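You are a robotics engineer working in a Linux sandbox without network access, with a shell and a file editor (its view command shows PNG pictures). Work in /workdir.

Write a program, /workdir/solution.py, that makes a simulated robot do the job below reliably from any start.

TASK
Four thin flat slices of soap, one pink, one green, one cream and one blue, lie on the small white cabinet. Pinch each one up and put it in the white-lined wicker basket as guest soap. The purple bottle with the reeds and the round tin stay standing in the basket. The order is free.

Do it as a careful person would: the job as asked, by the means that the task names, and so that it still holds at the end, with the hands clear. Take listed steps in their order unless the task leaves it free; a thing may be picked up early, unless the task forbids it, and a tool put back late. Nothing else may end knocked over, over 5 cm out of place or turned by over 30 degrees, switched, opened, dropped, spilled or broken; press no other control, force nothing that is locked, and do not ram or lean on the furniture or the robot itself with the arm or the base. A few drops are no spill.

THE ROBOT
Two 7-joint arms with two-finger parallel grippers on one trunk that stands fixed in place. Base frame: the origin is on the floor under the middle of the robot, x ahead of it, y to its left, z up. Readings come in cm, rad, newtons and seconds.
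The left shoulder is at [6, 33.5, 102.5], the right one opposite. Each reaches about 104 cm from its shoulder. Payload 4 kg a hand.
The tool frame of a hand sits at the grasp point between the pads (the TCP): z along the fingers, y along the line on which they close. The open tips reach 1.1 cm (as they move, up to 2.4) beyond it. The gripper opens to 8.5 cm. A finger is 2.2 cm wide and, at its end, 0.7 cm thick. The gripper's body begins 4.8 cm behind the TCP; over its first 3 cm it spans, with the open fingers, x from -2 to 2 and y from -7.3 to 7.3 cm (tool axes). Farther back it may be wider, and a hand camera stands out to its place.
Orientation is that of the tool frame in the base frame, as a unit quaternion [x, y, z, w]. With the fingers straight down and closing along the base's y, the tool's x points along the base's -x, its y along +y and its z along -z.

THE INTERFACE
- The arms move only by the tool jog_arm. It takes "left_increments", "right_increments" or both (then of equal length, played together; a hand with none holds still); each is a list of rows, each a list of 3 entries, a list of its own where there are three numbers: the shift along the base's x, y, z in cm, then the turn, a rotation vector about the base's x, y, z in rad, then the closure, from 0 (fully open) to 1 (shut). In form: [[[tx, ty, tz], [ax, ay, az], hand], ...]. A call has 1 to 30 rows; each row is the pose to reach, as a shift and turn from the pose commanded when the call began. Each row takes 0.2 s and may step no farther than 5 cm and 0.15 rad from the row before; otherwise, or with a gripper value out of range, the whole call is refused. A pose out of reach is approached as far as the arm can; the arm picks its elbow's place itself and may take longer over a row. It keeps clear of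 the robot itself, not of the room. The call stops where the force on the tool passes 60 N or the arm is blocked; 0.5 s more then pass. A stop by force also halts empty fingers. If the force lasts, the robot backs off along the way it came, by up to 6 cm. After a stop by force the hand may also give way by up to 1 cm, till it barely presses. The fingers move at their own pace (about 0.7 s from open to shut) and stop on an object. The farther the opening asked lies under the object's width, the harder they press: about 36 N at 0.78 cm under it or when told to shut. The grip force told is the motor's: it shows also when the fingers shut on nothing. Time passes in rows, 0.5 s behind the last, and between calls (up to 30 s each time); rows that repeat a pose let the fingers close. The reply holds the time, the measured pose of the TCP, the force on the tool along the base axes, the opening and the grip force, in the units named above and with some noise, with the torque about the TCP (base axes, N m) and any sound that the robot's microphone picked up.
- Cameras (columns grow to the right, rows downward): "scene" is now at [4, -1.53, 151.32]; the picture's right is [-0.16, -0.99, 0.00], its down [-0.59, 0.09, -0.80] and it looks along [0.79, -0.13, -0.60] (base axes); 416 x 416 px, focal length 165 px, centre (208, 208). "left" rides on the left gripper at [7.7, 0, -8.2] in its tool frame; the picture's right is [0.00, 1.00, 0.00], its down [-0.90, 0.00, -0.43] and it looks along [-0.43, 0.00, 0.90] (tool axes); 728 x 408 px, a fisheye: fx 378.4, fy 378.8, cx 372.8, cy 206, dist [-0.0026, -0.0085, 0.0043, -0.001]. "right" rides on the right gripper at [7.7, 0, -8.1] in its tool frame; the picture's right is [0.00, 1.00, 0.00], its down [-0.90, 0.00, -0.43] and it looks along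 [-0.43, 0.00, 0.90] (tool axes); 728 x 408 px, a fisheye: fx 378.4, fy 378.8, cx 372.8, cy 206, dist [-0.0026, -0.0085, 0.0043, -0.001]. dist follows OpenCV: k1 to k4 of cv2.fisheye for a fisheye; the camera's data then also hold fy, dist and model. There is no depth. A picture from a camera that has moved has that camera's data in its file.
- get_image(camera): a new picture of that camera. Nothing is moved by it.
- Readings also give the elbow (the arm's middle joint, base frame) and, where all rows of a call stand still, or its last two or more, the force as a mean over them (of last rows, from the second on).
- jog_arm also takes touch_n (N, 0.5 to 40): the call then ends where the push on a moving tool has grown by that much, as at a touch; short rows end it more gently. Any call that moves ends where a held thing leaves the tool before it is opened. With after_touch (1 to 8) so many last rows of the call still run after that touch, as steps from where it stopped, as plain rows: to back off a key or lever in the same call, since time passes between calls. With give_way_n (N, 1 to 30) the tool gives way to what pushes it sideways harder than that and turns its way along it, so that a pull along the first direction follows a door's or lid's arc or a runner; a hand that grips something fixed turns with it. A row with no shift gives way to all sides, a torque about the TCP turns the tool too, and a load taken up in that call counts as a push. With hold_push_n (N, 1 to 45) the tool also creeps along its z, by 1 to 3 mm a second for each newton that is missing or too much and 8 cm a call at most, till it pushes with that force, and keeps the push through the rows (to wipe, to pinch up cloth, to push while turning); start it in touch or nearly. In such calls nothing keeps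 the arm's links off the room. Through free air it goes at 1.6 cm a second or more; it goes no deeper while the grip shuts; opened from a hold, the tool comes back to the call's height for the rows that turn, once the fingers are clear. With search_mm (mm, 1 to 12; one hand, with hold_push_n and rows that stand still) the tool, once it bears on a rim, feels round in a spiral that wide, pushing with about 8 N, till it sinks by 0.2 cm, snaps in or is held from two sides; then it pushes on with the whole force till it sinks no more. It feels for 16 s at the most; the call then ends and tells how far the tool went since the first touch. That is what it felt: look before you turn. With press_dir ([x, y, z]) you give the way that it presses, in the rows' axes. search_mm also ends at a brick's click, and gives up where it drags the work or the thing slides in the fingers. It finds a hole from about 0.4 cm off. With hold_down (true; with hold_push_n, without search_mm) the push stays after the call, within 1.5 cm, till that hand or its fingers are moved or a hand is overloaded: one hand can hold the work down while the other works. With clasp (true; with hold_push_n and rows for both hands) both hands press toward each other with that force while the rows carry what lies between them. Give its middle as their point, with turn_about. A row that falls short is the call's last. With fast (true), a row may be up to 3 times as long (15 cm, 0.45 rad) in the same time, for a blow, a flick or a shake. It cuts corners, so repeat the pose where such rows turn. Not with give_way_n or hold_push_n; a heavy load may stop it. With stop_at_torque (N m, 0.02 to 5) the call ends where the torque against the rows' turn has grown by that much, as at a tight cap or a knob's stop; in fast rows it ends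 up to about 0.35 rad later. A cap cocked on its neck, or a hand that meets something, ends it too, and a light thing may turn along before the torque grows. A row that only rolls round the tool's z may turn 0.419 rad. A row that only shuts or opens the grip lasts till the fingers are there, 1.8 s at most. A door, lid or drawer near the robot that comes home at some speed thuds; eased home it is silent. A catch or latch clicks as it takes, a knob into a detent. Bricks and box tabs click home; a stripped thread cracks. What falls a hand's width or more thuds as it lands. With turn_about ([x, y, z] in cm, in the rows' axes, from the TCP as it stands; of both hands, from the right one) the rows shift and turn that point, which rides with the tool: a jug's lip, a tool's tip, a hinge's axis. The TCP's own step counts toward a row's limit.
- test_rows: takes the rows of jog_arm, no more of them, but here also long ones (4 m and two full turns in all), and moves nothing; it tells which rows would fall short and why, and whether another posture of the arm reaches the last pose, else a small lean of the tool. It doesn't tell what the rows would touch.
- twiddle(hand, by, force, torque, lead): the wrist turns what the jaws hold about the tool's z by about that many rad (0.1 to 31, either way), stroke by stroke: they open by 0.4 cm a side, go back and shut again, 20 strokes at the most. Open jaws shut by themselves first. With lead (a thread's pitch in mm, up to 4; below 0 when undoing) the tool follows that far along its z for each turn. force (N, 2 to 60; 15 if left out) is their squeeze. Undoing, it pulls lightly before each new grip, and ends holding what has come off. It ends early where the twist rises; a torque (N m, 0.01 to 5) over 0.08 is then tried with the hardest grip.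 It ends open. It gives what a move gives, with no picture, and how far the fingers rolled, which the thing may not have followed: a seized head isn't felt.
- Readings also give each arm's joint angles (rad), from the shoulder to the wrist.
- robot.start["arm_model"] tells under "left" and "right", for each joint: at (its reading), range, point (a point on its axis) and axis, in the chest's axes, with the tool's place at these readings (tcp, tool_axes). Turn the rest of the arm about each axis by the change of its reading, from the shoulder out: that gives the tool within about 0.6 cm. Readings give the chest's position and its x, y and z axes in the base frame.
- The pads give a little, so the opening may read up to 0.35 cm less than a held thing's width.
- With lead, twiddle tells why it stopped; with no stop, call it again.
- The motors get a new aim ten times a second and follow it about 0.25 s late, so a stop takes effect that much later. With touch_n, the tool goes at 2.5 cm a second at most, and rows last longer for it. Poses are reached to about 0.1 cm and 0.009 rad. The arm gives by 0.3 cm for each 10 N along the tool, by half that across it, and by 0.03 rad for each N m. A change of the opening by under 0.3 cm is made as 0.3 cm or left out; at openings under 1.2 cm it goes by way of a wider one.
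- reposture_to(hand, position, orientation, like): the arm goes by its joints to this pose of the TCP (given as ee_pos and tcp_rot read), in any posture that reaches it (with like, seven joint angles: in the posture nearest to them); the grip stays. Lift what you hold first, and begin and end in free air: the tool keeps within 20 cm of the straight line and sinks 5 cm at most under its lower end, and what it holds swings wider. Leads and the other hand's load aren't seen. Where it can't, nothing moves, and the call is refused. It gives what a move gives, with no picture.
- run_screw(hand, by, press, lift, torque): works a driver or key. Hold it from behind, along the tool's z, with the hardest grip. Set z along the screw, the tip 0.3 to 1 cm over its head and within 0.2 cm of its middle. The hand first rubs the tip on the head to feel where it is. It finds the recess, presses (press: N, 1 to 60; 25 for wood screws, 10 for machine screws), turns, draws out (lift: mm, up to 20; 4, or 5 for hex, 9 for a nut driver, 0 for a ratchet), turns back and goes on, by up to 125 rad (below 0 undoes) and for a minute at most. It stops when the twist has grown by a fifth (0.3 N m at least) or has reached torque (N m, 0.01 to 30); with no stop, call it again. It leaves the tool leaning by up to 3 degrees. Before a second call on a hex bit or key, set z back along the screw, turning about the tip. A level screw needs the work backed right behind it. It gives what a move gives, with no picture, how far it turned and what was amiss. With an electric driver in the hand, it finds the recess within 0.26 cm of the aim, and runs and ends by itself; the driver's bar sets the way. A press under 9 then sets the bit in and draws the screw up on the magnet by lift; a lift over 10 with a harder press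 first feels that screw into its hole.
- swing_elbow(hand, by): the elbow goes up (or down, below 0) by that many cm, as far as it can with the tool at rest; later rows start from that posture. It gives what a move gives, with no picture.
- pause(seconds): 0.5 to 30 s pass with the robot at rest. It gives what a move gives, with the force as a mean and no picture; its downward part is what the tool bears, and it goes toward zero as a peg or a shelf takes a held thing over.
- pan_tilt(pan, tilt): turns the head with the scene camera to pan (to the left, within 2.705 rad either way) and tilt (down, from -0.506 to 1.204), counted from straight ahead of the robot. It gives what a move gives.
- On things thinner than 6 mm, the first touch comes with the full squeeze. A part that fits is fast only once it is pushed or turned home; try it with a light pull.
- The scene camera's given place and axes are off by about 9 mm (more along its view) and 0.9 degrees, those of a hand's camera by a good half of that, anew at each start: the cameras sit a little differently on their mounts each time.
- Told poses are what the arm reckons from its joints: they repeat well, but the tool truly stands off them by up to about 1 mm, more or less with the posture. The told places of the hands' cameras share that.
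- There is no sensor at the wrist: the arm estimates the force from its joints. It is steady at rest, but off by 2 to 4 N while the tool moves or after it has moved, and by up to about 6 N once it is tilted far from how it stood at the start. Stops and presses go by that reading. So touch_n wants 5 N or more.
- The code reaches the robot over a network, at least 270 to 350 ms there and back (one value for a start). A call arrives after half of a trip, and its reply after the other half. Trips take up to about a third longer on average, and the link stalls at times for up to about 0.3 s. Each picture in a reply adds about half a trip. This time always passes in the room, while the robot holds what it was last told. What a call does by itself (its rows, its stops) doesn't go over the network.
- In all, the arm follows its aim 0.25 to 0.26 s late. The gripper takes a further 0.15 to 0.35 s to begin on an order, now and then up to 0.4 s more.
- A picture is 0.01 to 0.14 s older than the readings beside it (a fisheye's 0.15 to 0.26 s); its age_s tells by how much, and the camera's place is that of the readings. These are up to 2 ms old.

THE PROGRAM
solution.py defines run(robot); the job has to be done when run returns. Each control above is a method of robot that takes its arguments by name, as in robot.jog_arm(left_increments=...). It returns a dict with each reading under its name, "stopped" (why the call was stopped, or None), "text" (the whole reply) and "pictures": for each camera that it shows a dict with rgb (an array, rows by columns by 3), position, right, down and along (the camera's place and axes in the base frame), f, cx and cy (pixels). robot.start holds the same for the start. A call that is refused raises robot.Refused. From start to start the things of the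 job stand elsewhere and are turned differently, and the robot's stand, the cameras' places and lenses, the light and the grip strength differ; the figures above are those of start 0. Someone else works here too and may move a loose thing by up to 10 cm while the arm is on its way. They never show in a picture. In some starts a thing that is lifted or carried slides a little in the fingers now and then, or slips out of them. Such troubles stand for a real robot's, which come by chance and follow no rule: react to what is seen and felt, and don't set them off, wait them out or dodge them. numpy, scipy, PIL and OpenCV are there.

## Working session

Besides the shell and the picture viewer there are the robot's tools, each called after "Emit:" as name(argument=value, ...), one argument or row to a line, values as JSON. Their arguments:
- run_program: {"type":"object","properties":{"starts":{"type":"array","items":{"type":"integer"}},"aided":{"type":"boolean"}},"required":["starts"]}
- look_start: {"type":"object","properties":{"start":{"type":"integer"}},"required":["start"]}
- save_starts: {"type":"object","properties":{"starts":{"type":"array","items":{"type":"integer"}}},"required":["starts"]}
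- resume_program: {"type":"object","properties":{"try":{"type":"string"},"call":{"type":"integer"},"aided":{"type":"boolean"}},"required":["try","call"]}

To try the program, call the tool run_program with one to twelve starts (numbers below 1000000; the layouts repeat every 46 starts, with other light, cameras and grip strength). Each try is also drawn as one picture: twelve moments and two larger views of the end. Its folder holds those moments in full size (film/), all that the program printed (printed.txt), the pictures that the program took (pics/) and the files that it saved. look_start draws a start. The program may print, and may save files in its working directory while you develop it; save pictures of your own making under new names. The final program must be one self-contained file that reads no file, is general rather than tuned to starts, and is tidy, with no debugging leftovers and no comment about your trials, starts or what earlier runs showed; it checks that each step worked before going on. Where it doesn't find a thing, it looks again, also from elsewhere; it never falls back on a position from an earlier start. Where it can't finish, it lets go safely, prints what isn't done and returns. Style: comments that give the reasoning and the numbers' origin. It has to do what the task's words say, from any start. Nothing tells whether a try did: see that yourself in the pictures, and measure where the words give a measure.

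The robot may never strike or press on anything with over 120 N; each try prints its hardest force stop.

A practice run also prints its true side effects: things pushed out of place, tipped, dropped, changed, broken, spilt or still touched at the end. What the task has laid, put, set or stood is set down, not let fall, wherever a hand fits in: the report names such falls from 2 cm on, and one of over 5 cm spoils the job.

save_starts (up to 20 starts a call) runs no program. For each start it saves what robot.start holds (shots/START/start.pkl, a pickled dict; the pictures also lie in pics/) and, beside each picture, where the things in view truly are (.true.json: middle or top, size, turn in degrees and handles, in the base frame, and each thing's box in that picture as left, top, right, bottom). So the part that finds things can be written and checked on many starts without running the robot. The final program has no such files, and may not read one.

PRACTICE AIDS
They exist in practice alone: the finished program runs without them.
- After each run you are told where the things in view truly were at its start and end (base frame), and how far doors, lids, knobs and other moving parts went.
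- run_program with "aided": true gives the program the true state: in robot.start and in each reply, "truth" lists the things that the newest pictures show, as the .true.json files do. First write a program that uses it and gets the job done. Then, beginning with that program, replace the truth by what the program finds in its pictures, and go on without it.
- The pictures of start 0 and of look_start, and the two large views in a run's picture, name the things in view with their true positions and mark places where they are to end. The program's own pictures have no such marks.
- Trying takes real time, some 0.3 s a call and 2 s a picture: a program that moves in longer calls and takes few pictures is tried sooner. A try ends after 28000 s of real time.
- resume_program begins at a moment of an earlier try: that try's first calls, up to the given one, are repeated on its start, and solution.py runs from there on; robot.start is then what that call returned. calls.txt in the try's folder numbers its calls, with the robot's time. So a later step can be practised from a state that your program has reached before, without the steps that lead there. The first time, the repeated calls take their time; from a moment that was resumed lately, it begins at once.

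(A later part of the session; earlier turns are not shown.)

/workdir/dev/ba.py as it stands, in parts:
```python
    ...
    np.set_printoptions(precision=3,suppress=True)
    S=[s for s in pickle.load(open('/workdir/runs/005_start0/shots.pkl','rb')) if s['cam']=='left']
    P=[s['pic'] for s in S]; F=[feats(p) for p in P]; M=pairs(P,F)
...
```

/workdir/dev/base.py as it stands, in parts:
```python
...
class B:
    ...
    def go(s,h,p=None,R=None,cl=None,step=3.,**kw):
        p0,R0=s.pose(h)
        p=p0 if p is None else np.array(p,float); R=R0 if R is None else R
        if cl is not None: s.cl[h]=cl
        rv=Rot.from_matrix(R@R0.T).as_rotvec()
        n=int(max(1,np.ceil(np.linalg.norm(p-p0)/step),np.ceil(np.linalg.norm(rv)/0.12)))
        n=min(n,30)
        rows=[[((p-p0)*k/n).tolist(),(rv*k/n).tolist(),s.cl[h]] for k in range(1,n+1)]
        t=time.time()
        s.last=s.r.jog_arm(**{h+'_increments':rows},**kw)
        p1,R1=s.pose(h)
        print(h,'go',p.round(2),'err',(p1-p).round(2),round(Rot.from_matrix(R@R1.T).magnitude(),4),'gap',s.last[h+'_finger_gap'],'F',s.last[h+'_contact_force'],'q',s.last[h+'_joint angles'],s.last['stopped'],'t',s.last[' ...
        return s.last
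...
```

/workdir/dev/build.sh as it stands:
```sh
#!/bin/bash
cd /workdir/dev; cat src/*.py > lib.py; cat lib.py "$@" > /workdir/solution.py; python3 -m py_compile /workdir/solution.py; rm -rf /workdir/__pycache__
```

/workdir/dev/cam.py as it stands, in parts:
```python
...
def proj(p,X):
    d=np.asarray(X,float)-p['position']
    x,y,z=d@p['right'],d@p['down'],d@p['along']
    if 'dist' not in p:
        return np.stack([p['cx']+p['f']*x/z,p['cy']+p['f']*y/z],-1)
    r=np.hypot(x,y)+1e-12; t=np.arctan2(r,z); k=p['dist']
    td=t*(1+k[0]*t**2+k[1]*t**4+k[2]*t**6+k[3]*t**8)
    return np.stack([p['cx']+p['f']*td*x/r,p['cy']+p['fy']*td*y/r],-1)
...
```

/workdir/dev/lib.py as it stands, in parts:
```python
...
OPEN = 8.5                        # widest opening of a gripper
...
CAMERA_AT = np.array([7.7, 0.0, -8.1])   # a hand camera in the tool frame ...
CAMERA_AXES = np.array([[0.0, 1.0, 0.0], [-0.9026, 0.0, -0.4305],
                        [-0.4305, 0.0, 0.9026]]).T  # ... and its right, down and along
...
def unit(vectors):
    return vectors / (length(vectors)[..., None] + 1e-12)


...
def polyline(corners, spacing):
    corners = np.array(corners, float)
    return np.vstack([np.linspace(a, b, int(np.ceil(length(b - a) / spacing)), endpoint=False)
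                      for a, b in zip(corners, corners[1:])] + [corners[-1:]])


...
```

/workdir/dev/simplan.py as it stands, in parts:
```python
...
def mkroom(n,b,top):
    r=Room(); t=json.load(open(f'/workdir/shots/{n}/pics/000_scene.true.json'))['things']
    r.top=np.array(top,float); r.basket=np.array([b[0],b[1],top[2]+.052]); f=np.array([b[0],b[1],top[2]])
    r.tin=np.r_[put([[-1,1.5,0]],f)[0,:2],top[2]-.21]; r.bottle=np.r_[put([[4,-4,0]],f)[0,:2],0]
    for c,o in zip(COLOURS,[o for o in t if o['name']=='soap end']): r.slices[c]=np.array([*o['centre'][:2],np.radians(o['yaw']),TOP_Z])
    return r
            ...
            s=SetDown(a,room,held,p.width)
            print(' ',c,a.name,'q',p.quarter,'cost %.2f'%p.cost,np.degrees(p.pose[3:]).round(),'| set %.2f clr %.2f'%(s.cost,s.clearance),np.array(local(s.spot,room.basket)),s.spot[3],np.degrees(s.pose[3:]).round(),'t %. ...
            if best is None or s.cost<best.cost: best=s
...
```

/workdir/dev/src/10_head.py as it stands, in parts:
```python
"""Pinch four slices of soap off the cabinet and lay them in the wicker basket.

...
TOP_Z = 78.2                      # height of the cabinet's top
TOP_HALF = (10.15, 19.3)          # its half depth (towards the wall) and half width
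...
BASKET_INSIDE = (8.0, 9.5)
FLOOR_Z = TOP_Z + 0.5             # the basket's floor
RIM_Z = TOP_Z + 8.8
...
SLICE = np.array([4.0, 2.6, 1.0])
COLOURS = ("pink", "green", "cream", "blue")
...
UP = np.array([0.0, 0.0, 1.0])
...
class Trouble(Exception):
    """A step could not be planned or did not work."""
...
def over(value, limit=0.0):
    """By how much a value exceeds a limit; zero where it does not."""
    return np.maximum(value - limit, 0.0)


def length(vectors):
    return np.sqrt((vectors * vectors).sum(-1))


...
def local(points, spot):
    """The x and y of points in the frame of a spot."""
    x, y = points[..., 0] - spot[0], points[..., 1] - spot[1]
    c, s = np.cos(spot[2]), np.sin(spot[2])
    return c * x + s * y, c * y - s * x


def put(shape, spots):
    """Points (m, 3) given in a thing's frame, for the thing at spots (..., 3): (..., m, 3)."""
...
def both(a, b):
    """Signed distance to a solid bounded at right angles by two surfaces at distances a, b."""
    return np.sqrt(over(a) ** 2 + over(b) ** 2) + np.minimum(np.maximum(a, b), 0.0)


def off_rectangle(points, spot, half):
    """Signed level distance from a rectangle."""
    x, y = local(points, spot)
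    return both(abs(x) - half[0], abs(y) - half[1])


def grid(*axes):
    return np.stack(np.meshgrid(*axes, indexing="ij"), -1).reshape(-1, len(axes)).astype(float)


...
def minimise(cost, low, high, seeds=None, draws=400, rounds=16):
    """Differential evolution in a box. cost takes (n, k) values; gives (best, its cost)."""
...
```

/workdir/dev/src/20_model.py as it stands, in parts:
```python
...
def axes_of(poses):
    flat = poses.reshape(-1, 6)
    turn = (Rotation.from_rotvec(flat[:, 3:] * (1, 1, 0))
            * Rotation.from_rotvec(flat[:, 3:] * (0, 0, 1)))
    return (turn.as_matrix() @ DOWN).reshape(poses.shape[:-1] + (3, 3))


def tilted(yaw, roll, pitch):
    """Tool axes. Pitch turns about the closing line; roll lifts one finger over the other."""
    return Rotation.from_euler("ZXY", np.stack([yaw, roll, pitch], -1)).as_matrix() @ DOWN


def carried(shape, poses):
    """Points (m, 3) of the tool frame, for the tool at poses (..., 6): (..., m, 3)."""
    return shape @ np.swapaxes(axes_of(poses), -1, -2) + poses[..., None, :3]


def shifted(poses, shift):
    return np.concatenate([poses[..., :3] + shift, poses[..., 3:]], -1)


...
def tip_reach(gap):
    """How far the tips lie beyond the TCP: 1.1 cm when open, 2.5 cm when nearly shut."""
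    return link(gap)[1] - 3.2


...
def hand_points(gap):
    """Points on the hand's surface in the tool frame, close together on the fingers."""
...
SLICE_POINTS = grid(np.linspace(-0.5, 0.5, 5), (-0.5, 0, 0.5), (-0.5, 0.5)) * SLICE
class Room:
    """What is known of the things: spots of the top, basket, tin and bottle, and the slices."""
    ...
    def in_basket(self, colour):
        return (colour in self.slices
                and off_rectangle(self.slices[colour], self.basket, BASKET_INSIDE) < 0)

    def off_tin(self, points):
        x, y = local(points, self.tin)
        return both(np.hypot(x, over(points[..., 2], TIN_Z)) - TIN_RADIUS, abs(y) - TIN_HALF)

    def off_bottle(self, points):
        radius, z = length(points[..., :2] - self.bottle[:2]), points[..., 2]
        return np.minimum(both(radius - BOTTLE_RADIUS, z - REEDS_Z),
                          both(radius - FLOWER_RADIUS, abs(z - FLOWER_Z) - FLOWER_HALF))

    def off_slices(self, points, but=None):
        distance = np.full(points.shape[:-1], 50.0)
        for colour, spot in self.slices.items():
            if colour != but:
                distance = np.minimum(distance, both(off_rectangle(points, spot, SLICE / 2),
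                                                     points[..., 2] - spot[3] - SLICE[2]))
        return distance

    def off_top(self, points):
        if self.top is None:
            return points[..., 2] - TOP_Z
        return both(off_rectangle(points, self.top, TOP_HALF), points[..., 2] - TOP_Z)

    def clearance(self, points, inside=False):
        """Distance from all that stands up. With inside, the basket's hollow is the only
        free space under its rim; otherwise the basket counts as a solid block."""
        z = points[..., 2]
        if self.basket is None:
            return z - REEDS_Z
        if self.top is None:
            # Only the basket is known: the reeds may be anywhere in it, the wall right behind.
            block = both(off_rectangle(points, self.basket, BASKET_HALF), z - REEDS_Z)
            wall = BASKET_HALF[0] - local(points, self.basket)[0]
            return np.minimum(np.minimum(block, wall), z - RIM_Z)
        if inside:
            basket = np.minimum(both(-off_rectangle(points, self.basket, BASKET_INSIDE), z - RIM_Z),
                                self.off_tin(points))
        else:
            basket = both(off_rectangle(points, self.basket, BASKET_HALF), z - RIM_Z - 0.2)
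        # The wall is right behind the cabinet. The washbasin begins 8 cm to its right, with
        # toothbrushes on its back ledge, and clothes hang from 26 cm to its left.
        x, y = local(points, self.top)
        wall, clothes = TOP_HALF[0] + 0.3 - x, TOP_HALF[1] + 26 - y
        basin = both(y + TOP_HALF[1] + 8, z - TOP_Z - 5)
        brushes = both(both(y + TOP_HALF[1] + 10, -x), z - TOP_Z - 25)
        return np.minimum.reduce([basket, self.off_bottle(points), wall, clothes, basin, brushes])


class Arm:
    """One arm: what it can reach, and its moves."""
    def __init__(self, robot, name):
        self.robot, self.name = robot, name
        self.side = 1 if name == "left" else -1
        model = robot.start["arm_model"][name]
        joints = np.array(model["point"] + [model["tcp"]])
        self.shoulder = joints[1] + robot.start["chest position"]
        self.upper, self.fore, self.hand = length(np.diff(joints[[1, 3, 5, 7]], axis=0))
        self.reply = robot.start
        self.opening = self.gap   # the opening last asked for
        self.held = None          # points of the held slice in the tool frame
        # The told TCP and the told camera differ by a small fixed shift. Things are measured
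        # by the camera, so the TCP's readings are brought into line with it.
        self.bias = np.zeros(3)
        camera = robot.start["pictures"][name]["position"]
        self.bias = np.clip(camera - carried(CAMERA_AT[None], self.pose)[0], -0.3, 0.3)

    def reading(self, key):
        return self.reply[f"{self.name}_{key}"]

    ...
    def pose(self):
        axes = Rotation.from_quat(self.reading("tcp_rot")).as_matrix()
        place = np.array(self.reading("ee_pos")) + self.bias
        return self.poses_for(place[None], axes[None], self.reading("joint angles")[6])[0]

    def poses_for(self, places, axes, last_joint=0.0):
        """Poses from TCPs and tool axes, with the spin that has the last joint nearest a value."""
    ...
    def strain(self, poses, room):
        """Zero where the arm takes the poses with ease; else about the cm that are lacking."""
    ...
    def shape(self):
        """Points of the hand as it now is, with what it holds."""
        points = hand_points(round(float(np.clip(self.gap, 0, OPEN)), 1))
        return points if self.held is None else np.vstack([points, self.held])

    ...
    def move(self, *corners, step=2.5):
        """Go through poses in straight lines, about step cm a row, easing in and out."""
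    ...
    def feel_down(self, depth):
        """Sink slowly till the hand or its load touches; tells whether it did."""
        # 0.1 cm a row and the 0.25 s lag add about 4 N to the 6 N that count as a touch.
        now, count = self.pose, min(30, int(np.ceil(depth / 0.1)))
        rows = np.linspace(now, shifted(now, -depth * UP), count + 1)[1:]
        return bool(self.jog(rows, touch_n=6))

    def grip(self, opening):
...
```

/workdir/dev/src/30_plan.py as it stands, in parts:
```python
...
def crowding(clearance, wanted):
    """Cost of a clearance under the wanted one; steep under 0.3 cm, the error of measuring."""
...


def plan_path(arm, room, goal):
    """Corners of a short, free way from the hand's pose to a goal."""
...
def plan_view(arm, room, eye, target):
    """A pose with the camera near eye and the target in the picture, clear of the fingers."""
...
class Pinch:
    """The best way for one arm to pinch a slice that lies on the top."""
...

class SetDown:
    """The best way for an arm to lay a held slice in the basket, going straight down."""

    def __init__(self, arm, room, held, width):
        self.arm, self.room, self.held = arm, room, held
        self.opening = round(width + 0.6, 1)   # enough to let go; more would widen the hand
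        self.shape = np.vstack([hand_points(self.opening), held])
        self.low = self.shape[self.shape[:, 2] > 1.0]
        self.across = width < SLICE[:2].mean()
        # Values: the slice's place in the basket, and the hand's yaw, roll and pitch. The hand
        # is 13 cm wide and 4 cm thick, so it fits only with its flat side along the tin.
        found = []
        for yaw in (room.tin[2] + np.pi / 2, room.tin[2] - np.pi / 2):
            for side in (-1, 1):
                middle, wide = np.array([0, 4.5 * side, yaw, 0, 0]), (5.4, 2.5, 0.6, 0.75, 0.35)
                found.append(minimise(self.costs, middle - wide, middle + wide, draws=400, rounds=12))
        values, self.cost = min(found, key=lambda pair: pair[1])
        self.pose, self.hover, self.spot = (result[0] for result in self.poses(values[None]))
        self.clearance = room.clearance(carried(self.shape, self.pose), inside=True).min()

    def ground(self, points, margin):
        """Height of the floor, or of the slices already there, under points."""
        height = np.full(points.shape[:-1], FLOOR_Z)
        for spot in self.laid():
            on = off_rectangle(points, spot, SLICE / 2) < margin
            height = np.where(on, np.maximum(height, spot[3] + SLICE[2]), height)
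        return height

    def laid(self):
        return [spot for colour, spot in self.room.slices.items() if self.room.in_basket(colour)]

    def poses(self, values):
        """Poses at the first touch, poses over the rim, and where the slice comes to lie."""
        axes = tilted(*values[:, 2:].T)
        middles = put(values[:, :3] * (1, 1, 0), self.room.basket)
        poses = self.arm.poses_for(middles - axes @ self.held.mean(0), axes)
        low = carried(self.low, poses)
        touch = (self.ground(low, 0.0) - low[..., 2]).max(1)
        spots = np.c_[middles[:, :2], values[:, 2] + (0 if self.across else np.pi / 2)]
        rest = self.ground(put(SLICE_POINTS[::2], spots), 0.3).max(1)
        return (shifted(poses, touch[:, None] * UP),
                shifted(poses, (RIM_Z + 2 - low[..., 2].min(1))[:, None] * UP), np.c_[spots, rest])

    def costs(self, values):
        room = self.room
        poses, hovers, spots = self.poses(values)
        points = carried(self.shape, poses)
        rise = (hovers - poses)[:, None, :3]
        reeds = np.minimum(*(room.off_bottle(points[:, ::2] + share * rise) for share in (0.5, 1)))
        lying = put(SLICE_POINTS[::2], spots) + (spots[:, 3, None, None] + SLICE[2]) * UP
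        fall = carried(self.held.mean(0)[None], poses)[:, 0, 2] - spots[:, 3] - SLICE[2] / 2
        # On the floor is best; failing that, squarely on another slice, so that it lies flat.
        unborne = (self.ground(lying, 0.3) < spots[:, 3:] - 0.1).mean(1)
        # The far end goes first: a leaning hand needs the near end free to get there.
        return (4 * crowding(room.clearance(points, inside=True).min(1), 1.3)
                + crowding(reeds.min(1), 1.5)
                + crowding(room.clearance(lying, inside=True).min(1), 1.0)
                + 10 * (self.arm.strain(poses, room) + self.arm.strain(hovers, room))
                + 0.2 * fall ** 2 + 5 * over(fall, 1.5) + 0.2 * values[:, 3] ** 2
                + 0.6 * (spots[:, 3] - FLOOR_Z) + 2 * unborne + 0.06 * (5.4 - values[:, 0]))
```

```bash
cd /workdir/dev; python3 - <<'EOF'
s=open('src/30_plan.py').read()
s=s[:s.index('class SetDown:')]
s+='''class SetDown:
    """The best way for an arm to lay a held slice down, going straight down: in the basket,
    or at a given spot of the top."""

    def __init__(self, arm, room, held, width, spot=None):
        self.arm, self.room, self.held = arm, room, held
        self.inside = spot is None
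        self.floor = FLOOR_Z if self.inside else TOP_Z
        self.laid = [room.slices[colour] for colour in room.slices if room.in_basket(colour)]
        self.opening = round(width + 0.6, 1)   # enough to let go; more would widen the hand
        self.shape = np.vstack([hand_points(self.opening), held])
        self.low = self.shape[self.shape[:, 2] > 1.0]
        self.turn = 0.0 if width < SLICE[:2].mean() else np.pi / 2   # slice's yaw less the hand's
        # Values: the slice's place in the basket's frame, and the hand's yaw, roll and pitch.
        # The hand is 13 cm wide and 4 cm thick, so it fits only with its flat side to the tin.
        if self.inside:
            middles = grid((0,), (-4.5, 4.5), room.tin[2] + np.array([-0.5, 0.5]) * np.pi, (0,), (0,))
            wide = (5.0, 2.3, 0.6, 0.75, 0.35)
        else:
            x, y = local(spot, room.basket)
            middles = grid((x,), (y,), spot[2] - self.turn + np.array([0, np.pi]), (0,), (0,))
            wide = (0, 0, 0, 0.3, 1.0)
        effort = dict(draws=400, rounds=14) if self.inside else dict(draws=100, rounds=3)
        values, self.cost = min((minimise(self.costs, middle - wide, middle + wide, **effort)
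                                 for middle in middles), key=lambda found: found[1])
        self.pose, self.hover, self.spot = (result[0] for result in self.poses(values[None]))

    def ground(self, points, margin):
        """Height of the floor, or of the slices already in the basket, under points."""
        height = np.full(points.shape[:-1], self.floor)
        for spot in self.laid:
            on = off_rectangle(points, spot, SLICE / 2) < margin
            height = np.where(on, np.maximum(height, spot[3] + SLICE[2]), height)
        return height

    def poses(self, values):
        """Poses at the first touch, poses above that, and where the slice comes to lie."""
        axes = tilted(*values[:, 2:].T)
        middles = put(values[:, :3] * (1, 1, 0), self.room.basket) + self.floor * UP
        poses = self.arm.poses_for(middles - axes @ self.held.mean(0), axes)
        low = carried(self.low, poses)
        touch = (self.ground(low, 0.0) - low[..., 2]).max(1)
        above = (RIM_Z + 2 if self.inside else TOP_Z + 2.5) - low[..., 2].min(1)
        spots = np.c_[middles[:, :2], values[:, 2] + self.turn]
        rest = self.ground(put(SLICE_POINTS[::2], spots), 0.2).max(1)
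        return (shifted(poses, touch[:, None] * UP), shifted(poses, above[:, None] * UP),
                np.c_[spots, rest])

    def costs(self, values):
        room = self.room
        poses, hovers, spots = self.poses(values)
        points = carried(self.shape, poses)
        fall = carried(self.held.mean(0)[None], poses)[:, 0, 2] - spots[:, 3] - SLICE[2] / 2
        cost = (4 * crowding(room.clearance(points, self.inside).min(1), 1.3)
                + 10 * (self.arm.strain(poses, room) + self.arm.strain(hovers, room))
                + 0.2 * fall ** 2 + 5 * over(fall, 1.5) + 0.2 * values[:, 3] ** 2)
        if not self.inside:
            body = room.off_top(points[:, self.shape[:, 2] < -2]).min(1) - SLICE[2]
            return cost + crowding(body, 1.0) + fall ** 2
        rise = (hovers - poses)[:, None, :3]
        reeds = np.minimum(*(room.off_bottle(points[:, ::2] + share * rise) for share in (0.5, 1)))
        lying = put(SLICE_POINTS[::2], spots) + (spots[:, 3, None, None] + SLICE[2]) * UP
        # On the floor is best; failing that, squarely on another slice, so that it lies flat.
        # The far end is filled first: a leaning hand has its lower finger on the near side.
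        pile = spots[:, 3] - FLOOR_Z
        unborne = (self.ground(lying, 0.3) < spots[:, 3:] - 0.1).mean(1)
        return (cost + crowding(reeds.min(1), 1.5)
                + crowding(room.clearance(lying, inside=True).min(1), 1.0)
                + 0.8 * pile + 0.6 * pile ** 2 + 3 * unborne + 0.25 * (5.0 - values[:, 0]))


def plan_relay(giver, taker, room, colour, width):
    """Where one hand can lay its slice on the top for the other to take it from."""
    places = put(grid(np.linspace(-1, 1, 7) * (TOP_HALF[0] - 3),
                      np.linspace(-1, 1, 14) * (TOP_HALF[1] - 3), (TOP_Z,)), room.top)
    places = places[(room.clearance(places) > 3.5) & (room.off_slices(places) > 3.5)]
    options = []
    for place in sorted(places, key=lambda point: length(point - taker.shoulder))[:6]:
        # A slice that points at the taker's shoulder lets its fingers lean without roll.
        towards = np.arctan2(*(place - taker.shoulder)[1::-1])
        for yaw in towards + taker.side * np.array([0.0, 0.45]):
            spot = np.r_[place[:2], yaw, TOP_Z]
            down = SetDown(giver, room, giver.held, width, spot)
            options.append((down.cost + Pinch(taker, room, colour, spot, (0, 2)).cost, down))
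    if not options:
        raise Trouble("no room on the top to hand a slice over")
    return min(options, key=lambda option: option[0])[1]


'''
open('src/30_plan.py','w').write(s)
s=open('src/20_model.py').read()
s=s.replace('''            basket = np.minimum(both(-off_rectangle(points, self.basket, BASKET_INSIDE), z - RIM_Z),
                                self.off_tin(points))
''','''            # A graze of the lining does no harm, while the tin may tip: pass nearer the lining.
            lining = both(-off_rectangle(points, self.basket, BASKET_INSIDE), z - RIM_Z)
            basket = np.minimum(lining + 0.45, self.off_tin(points))
''')
open('src/20_model.py','w').write(s)
EOF
cat > truth_job.py <<'EOF'
import pickle, time
np.set_printoptions(precision=2,suppress=True,linewidth=200)
class Job:
    def __init__(s,robot):
        s.robot=robot; s.room=Room(); s.arms=[Arm(robot,n) for n in('left','right')]; s.shots=[]; s.T={}
        s.note(robot.start)
        for a in s.arms: s.shots.append(dict(cam=a.name,tag='start',pic=dict(robot.start['pictures'][a.name]),gap=a.gap,pose=a.pose,truth=dict(s.T),held=None))
    def note(s,r):
        so=[o for o in r['truth'] if o['name']=='soap end']
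        if len(so)==4:
            for c,o in zip(COLOURS,so): s.T[c]=o
        else: print('only',len(so),'soaps in truth')
        for o in r['truth']:
            k={'wicker basket':'basket','patterned tin':'tin','reed diffuser bottle':'bottle','panty liners box':'box'}.get(o['name'])
            if k and 'centre' in o: s.T[k]=o
    def look(s,a,tag):
        r=s.robot.get_image(camera=a.name); s.note(r)
        s.shots.append(dict(cam=a.name,tag=tag,pic=dict(r['pictures'][a.name]),gap=a.gap,pose=a.pose,truth=dict(s.T),held=a.held))
    def sp(s,k): o=s.T[k]; return np.array([*o['centre'][:2],np.radians(o['yaw'])])
    def sync(s,but=None):
        r=s.room; r.basket=s.sp('basket'); r.tin=s.sp('tin'); r.bottle=s.sp('bottle')
        for c in COLOURS:
            if c!=but: r.slices[c]=np.r_[s.sp(c),s.T[c]['centre'][2]-.5]
    def go(s,a,p): a.move(*plan_path(a,s.room,p))
    def park(s,a):
        p=np.r_[a.shoulder+(33*np.cos(s.az),33*np.sin(s.az),8),-.5*np.cross(UP,(np.cos(s.az),np.sin(s.az),0))[:2],s.az+a.side*np.pi]
        if length(a.pose[:3]-p[:3])>3: s.go(a,p)
    def run(s):
        room=s.room; s.az=s.robot.start['head pan, tilt'][0]
        d=np.array([np.cos(s.az),np.sin(s.az),0]); n=np.cross(UP,d)
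        for a in s.arms:
            p,c=plan_view(a,room,42*d+a.side*24*n+114*UP,78*d+82*UP); print('view',p,c)
            s.go(a,p); s.look(a,'far')
        b=s.sp('basket'); room.basket=b
        s.az=b[2]-np.radians(3); f=np.r_[b[:2],s.az]
        bx=s.sp('box'); room.top=np.r_[put([[73.65-67.5,-.3+9,0]],np.r_[bx[:2],s.az])[0,:2],s.az]
        print('top',room.top,'basket',b)
        s.T['top']=room.top; top=room.top; room.top=None
        for a in s.arms: s.park(a)
        for eye,tg in [((-14,-15,108),(0,-7,80)),((-3,-14,112),(0,-7,80)),((-14,14,106),(0,5,80)),((-3,14,110),(0,4,80)),((-3,3,111),(0,0,82))]:
            eye,tg=put([eye,tg],b)
            o=[(plan_view(a,room,eye,tg),a) for a in s.arms]; (p,c),a=min(o,key=lambda x:x[0][1]+.02*length(x[1].shoulder-eye)); print('view',a.name,p,c)
            s.park(s.arms[a is s.arms[0]]); s.go(a,p); s.look(a,'survey')
        room.top=top; s.sync()
        print({k:(v['centre'],v['yaw']) for k,v in s.T.items() if k!='top'})
        for k in range(14):
            todo=[c for c in COLOURS if not room.in_basket(c) and room.slices[c][3]>70]
            if not todo: break
            lay={a:SetDown(a,room,SLICE_POINTS+(0,0,2.05),2.6).cost for a in s.arms}
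            taker=min(lay,key=lay.get); relay={a:lay[a]>lay[taker]+2.0 for a in s.arms}
            P=[Pinch(a,room,c,room.slices[c]) for a in s.arms for c in todo]
            p=min(P,key=lambda p:p.cost+min(lay[p.arm],lay[taker]+2.0))
            print('== t',p.arm.reply['time_s'],p.colour,p.arm.name,'q',p.quarter,'cost %.2f'%p.cost,np.degrees(p.pose[3:]),'lay',np.array(list(lay.values())),'relay',relay[p.arm])
            try: s.handle(p,taker if relay[p.arm] else None)
            except Trouble as e:
                a=p.arm; print('TROUBLE',e,a.reply['text'][:200] if a.reply['stopped'] else '',a.reading('joint angles'),a.gap); a.held=None; a.grip(p.opening); s.look(a,'lost'); s.sync(); print(s.T[p.colour])
        for a in s.arms: s.park(a)
    def handle(s,p,taker):
        a,c,room=p.arm,p.colour,s.room
        s.park(s.arms[a is s.arms[0]])
        a.opening=p.opening; s.go(a,p.hover); old=dict(s.T); s.look(a,'hover '+c); s.sync()
        for k in old:
            if k!='top' and length(np.array(old[k]['centre'])-s.T[k]['centre'])>.3: print('MOVED',k,old[k],s.T[k])
        if length(room.slices[c][:2]-p.spot[:2])>.3: return
        a.move(shifted(p.pose,1.0*UP),shifted(p.pose,.6*UP),step=1.0)
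        t=a.feel_down(1.2); print(' touch',t,a.pose-p.pose,a.reading('contact_force'),a.reading('joint angles'),a.reply['stopped'])
        a.move(shifted(a.pose,(tip_reach(p.width)-tip_reach(p.opening)+.08)*UP)); print(' up',a.pose-p.pose,a.reading('contact_force'))
        s.look(a,'down '+c)
        a.grip(p.width-.8); s.note(a.reply); print(' grip',a.gap,a.reading('gripper_force'),a.pose-p.pose,a.reading('contact_force'),s.T[c]['centre'],s.T[c]['yaw'],s.T[c]['tilt'],p.spot)
        ax=axes_of(a.pose); yaw=np.arctan2(-ax[0,1],ax[1,1])+p.quarter%2*np.pi/2
        held=(put(SLICE_POINTS,np.r_[p.spot[:2],yaw])+(TOP_Z+.5)*UP-a.pose[:3])@ax; held[:,1]-=held[:,1].mean()
        a.held=held; del room.slices[c]
        a.move(shifted(a.pose,1.2*UP),p.hover,step=1.0); s.look(a,'lifted '+c); s.inhand(a,c)
        if a.gap<p.width-.5: raise Trouble('empty')
        d=plan_relay(a,taker,room,c,p.width) if taker else SetDown(a,room,held,p.width)
        print(' set cost %.2f'%d.cost,np.array(local(d.spot,room.basket)),d.spot,np.degrees(d.pose[3:]))
        s.go(a,d.hover); s.look(a,'over '+c); s.inhand(a,c)
        a.move(shifted(d.pose,1.2*UP),step=1.0)
        t=a.feel_down(2.4); print(' touch',t,a.pose-d.pose,a.reading('contact_force'),a.reading('joint angles'))
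        a.move(shifted(a.pose,.08*UP)); a.held=None; a.grip(d.opening)
        a.move(d.hover,step=1.0); s.look(a,'after '+c); s.sync()
        print(' laid',s.T[c]['centre'],s.T[c]['yaw'],s.T[c]['tilt'],'basket',s.T['basket']['centre'],s.T['basket']['yaw'],'tin',s.T['tin']['centre'],s.T['tin']['yaw'])
        if not taker:
            eye,tg=put([(0,6.5,104),(2,4,80)],room.basket); s.go(a,plan_view(a,room,eye,tg)[0]); s.look(a,'check '+c)
    def inhand(s,a,c): print(' inhand',(np.array(s.T[c]['centre'])-a.pose[:3])@axes_of(a.pose),'model',a.held.mean(0),'tilt',s.T[c]['tilt'],'gap',a.gap)
def run(robot):
    j=Job(robot)
    try: j.run()
    finally:
        pickle.dump(j.shots,open('shots.pkl','wb')); print(' '*2500)
EOF
./build.sh truth_job.py
```

```text
(no output)
```

Emit:
run_program(
  starts=[0,2],
  aided=true,
)

```text
start 0: the program crashed; ended at 27 s after 8 calls; force stops 0; side effects: none; picture: runs/007_start0/film.png
truly, at the start (base frame, cm): soap end middle [74.8, -15.5, 78.7], turned -2.0 degrees; wicker basket top [71.5, 4.5, 78.7], turned 0.0 degrees; soap end middle [65.4, -13.0, 78.7], turned 143.0 degrees; soap end middle [71.8, -10.2, 78.7], turned 20.0 degrees; soap end middle [69.0, 16.7, 78.7], turned 90.0 degrees; diffuser flower middle [75.1, -0.6, 88.9], turned -20.0 degrees
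truly, at the end (base frame, cm): soap end middle [74.8, -15.5, 78.7], turned -2.0 degrees; wicker basket top [71.5, 4.5, 78.7], turned 0.0 degrees; soap end middle [65.4, -13.0, 78.7], turned 143.0 degrees; soap end middle [71.8, -10.2, 78.7], turned 20.0 degrees; soap end middle [69.0, 16.7, 78.7], turned 90.0 degrees; diffuser flower middle [75.1, -0.6, 88.9], turned -20.0 degrees; diffuser reed middle [74.7, 0.8, 89.8], turned -110.0 degrees; diffuser reed middle [75.1, 1.3, 90.0], turned -155.0 degrees; diffuser reed middle [74.7, 0.1, 89.6], turned -65.0 degrees; diffuser reed middle [75.8, 1.3, 90.2], turned 160.0 degrees; diffuser reed middle [75.9, -0.3, 90.8], turned 25.0 degrees; diffuser reed middle [76.3, 0.8, 90.4], turned 115.0 degrees; diffuser reed middle [76.3, 0.2, 90.6], turned 70.0 degrees; patterned tin middle [70.5, 6.0, 82.9], turned -12.0 degrees; wicker basket middle [71.5, 4.5, 82.6], turned 3.0 degrees; reed diffuser bottle middle [75.5, 0.5, 84.1], turned -20.0 degrees
                                                                                                                                                                                                                                                                                                                                                                                                                                                                                                                                                                                                                                                                                                                                                                                                                                                                                                                                                                                                                                                                                                                                                                                                                                                                                                                                                                                                                                         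                                                                                                                                                                                                                                                                                                                                                                                                                                                                                                            
Traceback (most recent call last):
  File "solution.py", line 672, in run
    try: j.run()
         ~~~~~^^
  File "solution.py", line 620, in run
    bx=s.sp('box'); room.top=np.r_[put([[73.65-67.5,-.3+9,0]],np.r_[bx[:2],s.az])[0,:2],s.az]
  File "solution.py", line 603, in sp
    def sp(s,k): o=s.T[k]; return np.array([*o['centre'][:2],np.radians(o['yaw'])])
                   ~~~^^^
KeyError: 'box'

start 2: the program crashed; ended at 25 s after 7 calls; force stops 0; side effects: none; picture: runs/007_start2/film.png
truly, at the start (base frame, cm): soap end middle [91.4, -18.2, 78.7], turned 117.0 degrees; soap end middle [77.2, -12.7, 78.7], turned -179.0 degrees; soap end middle [89.1, -9.8, 78.7], turned -13.0 degrees; soap end middle [84.2, 16.7, 78.7], turned 90.0 degrees
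truly, at the end (base frame, cm): soap end middle [91.4, -18.2, 78.7], turned 117.0 degrees; soap end middle [77.2, -12.7, 78.7], turned -179.0 degrees; soap end middle [89.1, -9.8, 78.7], turned -13.0 degrees; soap end middle [84.2, 16.7, 78.7], turned 90.0 degrees; diffuser flower middle [90.3, -0.6, 88.9], turned -20.0 degrees; diffuser reed middle [89.9, 0.8, 89.8], turned -110.0 degrees; diffuser reed middle [89.9, 0.1, 89.6], turned -65.0 degrees
                                                                                                                                                                                                                                                                                                                                                                                                                                                                                                                                                                                                                                                                                                                                                                                                                                                                                                                                                                                                                                                                                                                                                                                                                                                                                                                                                                                                                                                                                                                                                                                                                                                                                                                                                                                                                                                                                                                                                                                                            
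Traceback (most recent call last):
  File "solution.py", line 672, in run
    try: j.run()
         ~~~~~^^
  File "solution.py", line 618, in run
    b=s.sp('basket'); room.basket=b
  File "solution.py", line 603, in sp
    def sp(s,k): o=s.T[k]; return np.array([*o['centre'][:2],np.radians(o['yaw'])])
                   ~~~^^^
KeyError: 'basket'
```

```bash
cd /workdir/dev; cat > t.py <<'EOF'
import pickle,numpy as np,cv2
from cam import proj; from ba import fix,axes
from lib import *
S=[s for s in pickle.load(open('/workdir/runs/005_start0/shots.pkl','rb')) if s['cam']=='left']
x=np.load('x0left.npy')
out=[]
for i in (5,16):
    p=dict(S[i]['pic']); p['position']=CAMERA_AT; p['right'],p['down'],p['along']=CAMERA_AXES.T; p=fix(p,x)
    im=cv2.resize((255*(p['rgb']/255.)**.7).astype(np.uint8),None,fx=3.5,fy=3.5,interpolation=cv2.INTER_CUBIC)
    for sg in(-1,1):
        for q in proj(p,grid((-1.1,1.1),(sg*4.25,sg*4.9),(1.1,-1,-2.65))): cv2.circle(im,tuple((q*3.5).round().astype(int)),2,(255,0,0),-1)
    out.append(np.hstack([im[900:,400:1000],im[900:,1750:2350]]))
cv2.imwrite('/workdir/pics/m.png',np.vstack(out)[...,::-1])
EOF
python3 t.py
```

```text
(no output)
```

View /workdir/pics/m.png

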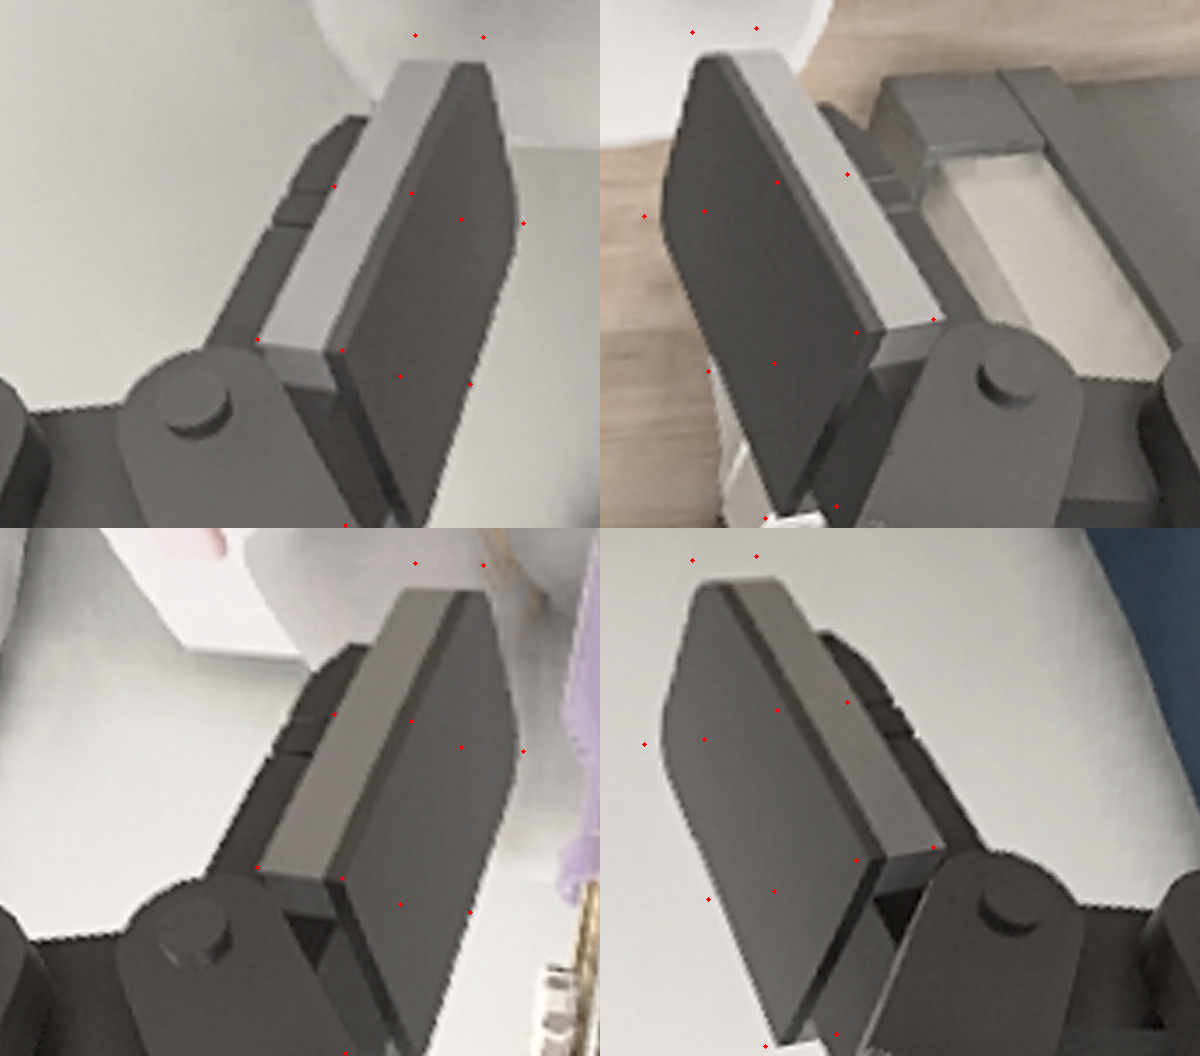

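```bash
cd /workdir/dev; cat > src/40_view.py <<'EOF'
# --------------------------------------------------------------------------- pictures

def edges(spacing, *lines):
    """Pairs of near points (m, 2, 3) along polylines: a place on an edge and its direction."""
    pairs = []
    for line in lines:
        points = polyline(line, spacing)
        middles = (points[1:] + points[:-1]) / 2
        pairs.append(np.stack([middles, middles + 0.05 * unit(np.diff(points, axis=0))], 1))
    return np.vstack(pairs)


def put_edges(pairs, spots):
    points = put(pairs.reshape(-1, 3), spots)
    return points.reshape(points.shape[:-2] + pairs.shape)


class View:
    """A picture with its camera. Colours are logarithmic (lightness, redness, yellowness),
    so that their differences hardly depend on the exposure or on the colour cast."""

    def __init__(self, picture, gap=None):
        self.picture, self.gap = picture, gap
        self.mount(np.zeros(6))
        red, green, blue = np.moveaxis(np.log(picture["rgb"].astype(np.float32) + 12), -1, 0)
        self.colours = np.dstack([(red + green + blue) / 3, red - green, (red + green) / 2 - blue])
        self.blurred = {}

    def mount(self, error):
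        """Correct the told camera by its mount's error: a shift and a turn in its own axes."""
        told = np.stack([self.picture[key] for key in ("right", "down", "along")], 1)
        turn = Rotation.from_rotvec(error[3:]).as_matrix()
        self.eye, self.axes = self.picture["position"] + told @ error[:3], told @ turn
        self.uncovered = np.ones(self.picture["rgb"].shape[:2], np.float32)
        if self.gap is not None:
            hand = hand_points(round(float(np.clip(self.gap, 0.1, OPEN)), 1))
            tip = hand[:, 2].max()
            for side, front, back in ((-1, 0, 3.8), (1, 0, 3.8), (-1, 3.5, 7), (1, 3.5, 7)):
                part = hand[(side * hand[:, 1] > 0) & (abs(2 * (tip - hand[:, 2]) - front - back)
                                                       <= back - front + 0.01)]
                pixels = self.lens(((part - CAMERA_AT) @ CAMERA_AXES - error[:3]) @ turn)
                cv2.fillConvexPoly(self.uncovered, cv2.convexHull(pixels.astype(np.int32)), 0)
        self.uncovered = cv2.erode(self.uncovered, np.ones((9, 9)), borderValue=0)

    def lens(self, rays):
        """Pixels of directions given in the camera's axes."""
        picture = self.picture
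        if "dist" in picture:
            sideways = np.hypot(rays[..., 0], rays[..., 1]) + 1e-9
            angle = np.minimum(np.arctan2(sideways, rays[..., 2]), 1.5)
            scale = angle * np.polyval([*picture["dist"][::-1], 1], angle ** 2) / sideways
        else:
            scale = 1 / np.maximum(rays[..., 2], 1e-3)
        focal = (picture["f"], picture.get("fy", picture["f"]))
        return rays[..., :2] * scale[..., None] * focal + (picture["cx"] - 0.5, picture["cy"] - 0.5)

    def pixels(self, points):
        return self.lens((points - self.eye) @ self.axes)

    @staticmethod
    def read(image, pixels):
        rows = np.clip(pixels, -99, 9999).reshape(-1, pixels.shape[-2], 2).astype(np.float32)
        values = cv2.remap(image, rows, None, cv2.INTER_LINEAR, borderMode=cv2.BORDER_REPLICATE)
        return values.reshape(pixels.shape[:-1] + image.shape[2:])

    def shows(self, pixels):
        """1 in the picture, 0 outside it and behind the hand's own fingers."""
        return self.read(self.uncovered, pixels)

    def colour(self, pixels, blur=1.0):
        if blur not in self.blurred:
            self.blurred[blur] = cv2.GaussianBlur(self.colours, (0, 0), blur)
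        return self.read(self.blurred[blur], pixels)

    def across(self, pairs, blur=1.0):
        """The step in colour across edges given as pairs of pixels (..., m, 2, 2)."""
        normal = 1.2 * blur * unit(pairs[..., 1, :] - pairs[..., 0, :])[..., ::-1] * (1, -1)
        return (self.colour(pairs[..., 0, :] + normal, blur)
                - self.colour(pairs[..., 0, :] - normal, blur))


EOF
cat > t.py <<'EOF'
import pickle,numpy as np,cv2
from lib import *
from scipy.optimize import least_squares
np.set_printoptions(precision=3,suppress=True,linewidth=170)
def model(m):
    w,tip,t,w2,tip2,yb,ky,kz,kr=m; h=4.25
    L=lambda a,b,n:np.linspace(a,b,n)
    a=np.radians(np.linspace(10,110,7))
    lines=[L((w,h+t,.3),(w,h+t,.9),4),L((w,h+.55,tip),(w,h+.1,tip),5),L((.9,h,tip2),(-.7,h,tip2),9),L((-w2,h,.6),(-w2,h,-2.2),13),L((.75,yb,-2.4),(.75,yb,-1.2),6),np.c_[np.full(7,1.95),ky+kr*np.cos(a),kz+kr*np.sin(a)]]
    P=np.vstack([np.stack([(l[1:]+l[:-1])/2,(l[1:]+l[:-1])/2+.05*unit(np.diff(l,axis=0))],1) for l in lines])
    Q=P*(1,-1,1); P[:,1]=2*P[:,0]-P[:,1]
    return np.vstack([P,Q])
def px(v,P,x):
    x=np.atleast_2d(x); r=((P.reshape(-1,3)-CAMERA_AT)@CAMERA_AXES-x[:,None,:3])@Rotation.from_rotvec(x[:,3:]).as_matrix()
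    return v.lens(r).reshape(len(x),-1,2,2)
sig=np.r_[[.3]*3,[.0055]*3]
def cal(v,P):
    x=np.zeros(6)
    for blur,wide in((4.,np.r_[[1.]*3,[0]*3]),(2.,np.r_[[.2]*3,[.01]*3]),(1.,np.r_[[.12]*3,[.01]*3])):
        def f(X): return -np.tanh(v.across(px(v,P,X),blur)[...,0]/.6).mean(1)+.002*((X/sig)**2).sum(1)
        x,c=minimise(f,x-wide,x+wide,x[None],rounds=30)
    return x,c
V=[View(pickle.load(open(f'/workdir/shots/{s}/start.pkl','rb'))['pictures'][h],8.5) for s in range(34) for h in('left','right')]
m=np.array([1.05,1.05,.65,1.05,1.05,5.55,5.03,-3.4,.55])
X=np.array([cal(v,model(m))[0] for v in V]); print(X.mean(0),X.std(0))
for it in range(4):
    obs=[]
    for v,x in zip(V,X):
        p=px(v,model(m),x)[0]; n=unit(p[:,1]-p[:,0])[:,::-1]*(1,-1); s=np.linspace(-1,1,121)*[10,6,3,2.5][it]
        g=v.across(p+s[:,None,None,None]*n[:,None],1.)[...,0]; k=g.argmax(0)
        obs.append((p[:,0]+s[k,None]*n,n,(g.max(0)>.15)&(k>0)&(k<120)))
    def res(i,P,x): q,n,ok=obs[i]; return ((px(V[i],P,x)[0,:,0]-q)*n).sum(1)*ok/.6
    N=len(model(m))+6
    from scipy.sparse import lil_matrix
    sp=lil_matrix((68*N,9+68*6)); sp[:,:9]=1
    for i in range(68): sp[i*N:(i+1)*N,9+6*i:15+6*i]=1
    def F(z):
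        P=model(z[:9]); Z=z[9:].reshape(-1,6); o=[]
        for i in range(68): r=res(i,P,Z[i]*sig); o+=[r/(1+r*r/2)**.35,Z[i]]
        return np.concatenate(o)
    r=least_squares(F,np.r_[m,(X/sig).ravel()],jac_sparsity=sp,max_nfev=30,x_scale='jac',tr_options=dict(atol=1e-10,btol=1e-10)); m=r.x[:9]; X=r.x[9:].reshape(-1,6)*sig
    print(m,(X/sig).mean(0),(X/sig).std(0),np.sqrt((r.fun**2).mean())*.6)
S=[s for s in pickle.load(open('/workdir/runs/005_start0/shots.pkl','rb')) if s['cam']=='left']
for s in S[::3]:
    x,c=cal(View(s['pic'],8.5),model(m)); print(x[:3],np.degrees(x[3:]),round(c,2))
out=[]
for i in(0,7,50,51):
    im=cv2.resize(V[i].picture['rgb'],None,fx=2,fy=2)
    for q in px(V[i],model(m),X[i])[0,:,0]: cv2.circle(im,tuple((q*2+.5).round().astype(int)),1,(255,0,0),-1)
    out.append(im[490:,230:1330])
cv2.imwrite('/workdir/pics/m.png',np.vstack(out[1:3])[...,::-1])
EOF
./build.sh; time python3 t.py
```

```text
[ 0.003  0.036 -0.135  0.002  0.     0.   ] [0.3   0.306 0.554 0.002 0.003 0.005]
[ 1.067  0.98   0.672  1.043  1.231  5.559  5.234 -2.919  0.177] [-0.031 -0.133 -0.018 -0.067  0.214  0.03 ] [1.029 0.993 1.905 0.666 0.592 0.979] 0.4776369377800321
[ 1.117  0.891  0.64   1.048  1.217  5.557  5.269 -2.772  0.03 ] [-0.032 -0.103 -0.05  -0.09   0.214  0.019] [1.036 1.002 1.903 0.625 0.646 0.989] 0.4121182400305479
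[ 1.09   0.92   0.654  1.051  1.212  5.554  5.263 -2.786  0.021] [-0.026 -0.084 -0.06  -0.08   0.186  0.025] [1.031 1.009 1.905 0.74  0.613 0.996] 0.3393846319611048
[ 1.101  0.918  0.647  1.049  1.224  5.555  5.27  -2.786  0.034] [-0.026 -0.107 -0.027 -0.089  0.186  0.024] [1.032 1.014 1.905 0.693 0.628 0.998] 0.3264926319357579
[-0.535  0.058  0.281] [ 0.069 -0.253  0.188] -0.65
[-0.583  0.092  0.283] [ 0.295 -0.083  0.05 ] -0.55
[-0.417 -0.467  0.479] [0.086 0.069 0.383] -0.26
[-0.572  0.191  0.222] [ 0.77  -0.073  0.185] -0.57
[-0.57   0.075  0.289] [ 0.172 -0.135  0.125] -0.68
[-0.832 -0.178 -0.379] [-0.208 -0.164 -0.03 ] -0.34
real	0m23.607s
user	0m22.398s
sys	0m1.343s
```

View /workdir/pics/m.png

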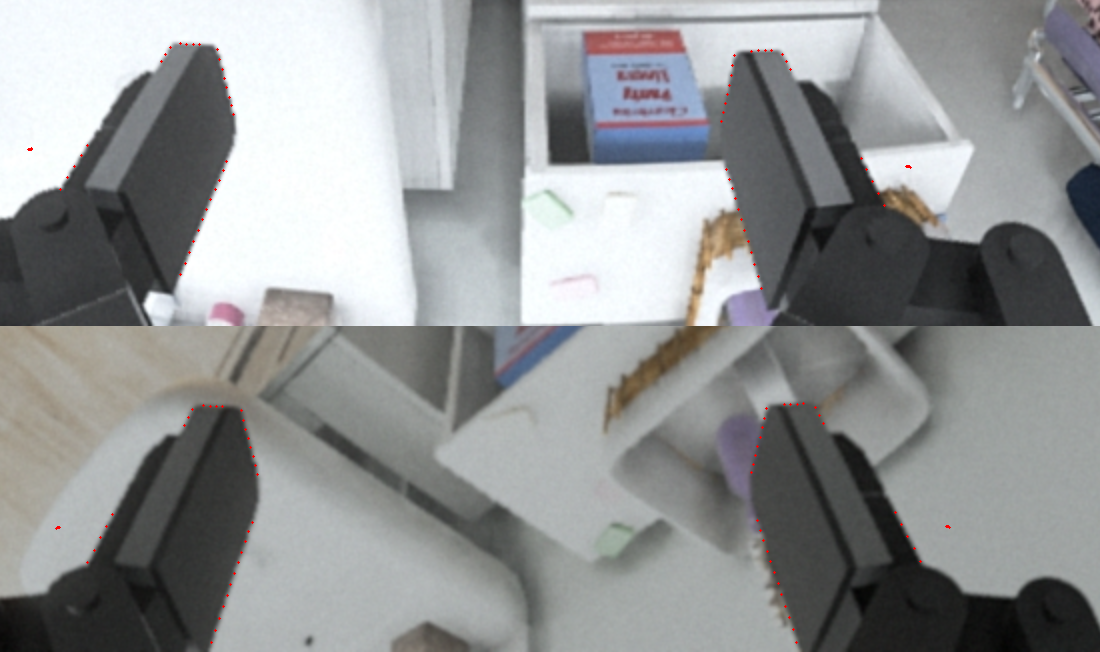

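```bash
cd /workdir/dev; python3 - <<'EOF'
s=open('t.py').read()
s=s.replace("w,tip,t,w2,tip2,yb,ky,kz,kr=m; h=4.25","w,tip,t,w2,tip2,yb,kx,kz,kr=m; h=4.25; ky=5.03").replace("np.full(7,1.95)","np.full(7,kx)").replace("np.linspace(10,110,7)","np.linspace(5,75,7)")
s=s.replace("sig=np.r_[[.3]*3,[.0055]*3]","sig=np.r_[.3,.3,.55,[.0055]*3]")
s=s.replace("m=np.array([1.05,1.05,.65,1.05,1.05,5.55,5.03,-3.4,.55])","""x0=np.r_[-.57,.08,.285,np.radians([.2,-.15,.12])]
k=least_squares(lambda k:(px(V[0],np.array([[[k[0],-5.03,k[1]],[k[0],5.03,k[1]]]]),x0)[0,0]-[[170.1,372],[616.5,364]]).ravel(),[1.9,-3.4]); print(k.x,k.fun)
m=np.array([1.1,.92,.65,1.05,1.22,5.55,*k.x,.55])""")
s=s.replace("np.r_[[1.]*3,[0]*3]","np.r_[1,1,1.8,[0]*3]").replace("x[None],rounds=30","x[None],draws=1500,rounds=30").replace("S[::3]","S[::2]")
open('fingerfit.py','w').write(s)
EOF
time python3 fingerfit.py
```

```text
[ 1.259 -3.201] [ 0.197  0.33   0.158 -0.346]
[-0.009 -0.09   0.01  -0.005  0.001  0.001] [0.314 0.309 0.575 0.004 0.003 0.005]
[ 1.104  0.901  0.649  1.047  1.207  5.559  1.194 -3.22   0.572] [-0.037 -0.089 -0.044 -0.082  0.225  0.005] [1.052 1.038 1.047 0.797 0.665 0.992] 0.4490505831685734
[ 1.099  0.915  0.658  1.038  1.2    5.565  1.192 -3.222  0.582] [-0.032 -0.106 -0.061 -0.076  0.206  0.01 ] [1.053 1.032 1.048 0.784 0.683 0.996] 0.3695381739011129
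[ 1.093  0.922  0.663  1.036  1.2    5.565  1.192 -3.222  0.583] [-0.025 -0.108 -0.065 -0.077  0.18   0.021] [1.057 1.034 1.049 0.778 0.686 1.001] 0.3187433630949868
[ 1.093  0.919  0.659  1.04   1.202  5.562  1.186 -3.219  0.584] [-0.027 -0.097 -0.057 -0.065  0.186  0.016] [1.055 1.036 1.049 0.789 0.686 1.001] 0.3148432691337313
[-0.57   0.087  0.263] [ 0.214 -0.116  0.122] -0.8
[-0.586  0.122  0.265] [ 0.454 -0.041  0.069] -0.61
[-0.574  0.113  0.263] [ 0.382 -0.096  0.087] -0.61
[-0.58   0.127  0.244] [ 0.513 -0.094  0.043] -0.55
[-0.545  0.097  0.263] [ 0.286 -0.221  0.144] -0.71
[-0.573  0.109  0.247] [ 0.335 -0.152  0.046] -0.52
[-0.564  0.091  0.263] [ 0.251 -0.167  0.111] -0.83
[-0.544  0.102  0.259] [ 0.304 -0.227  0.138] -0.58
[-0.552  0.075  0.271] [ 0.154 -0.215  0.136] -0.8
real	0m20.083s
user	0m19.194s
sys	0m1.092s
```

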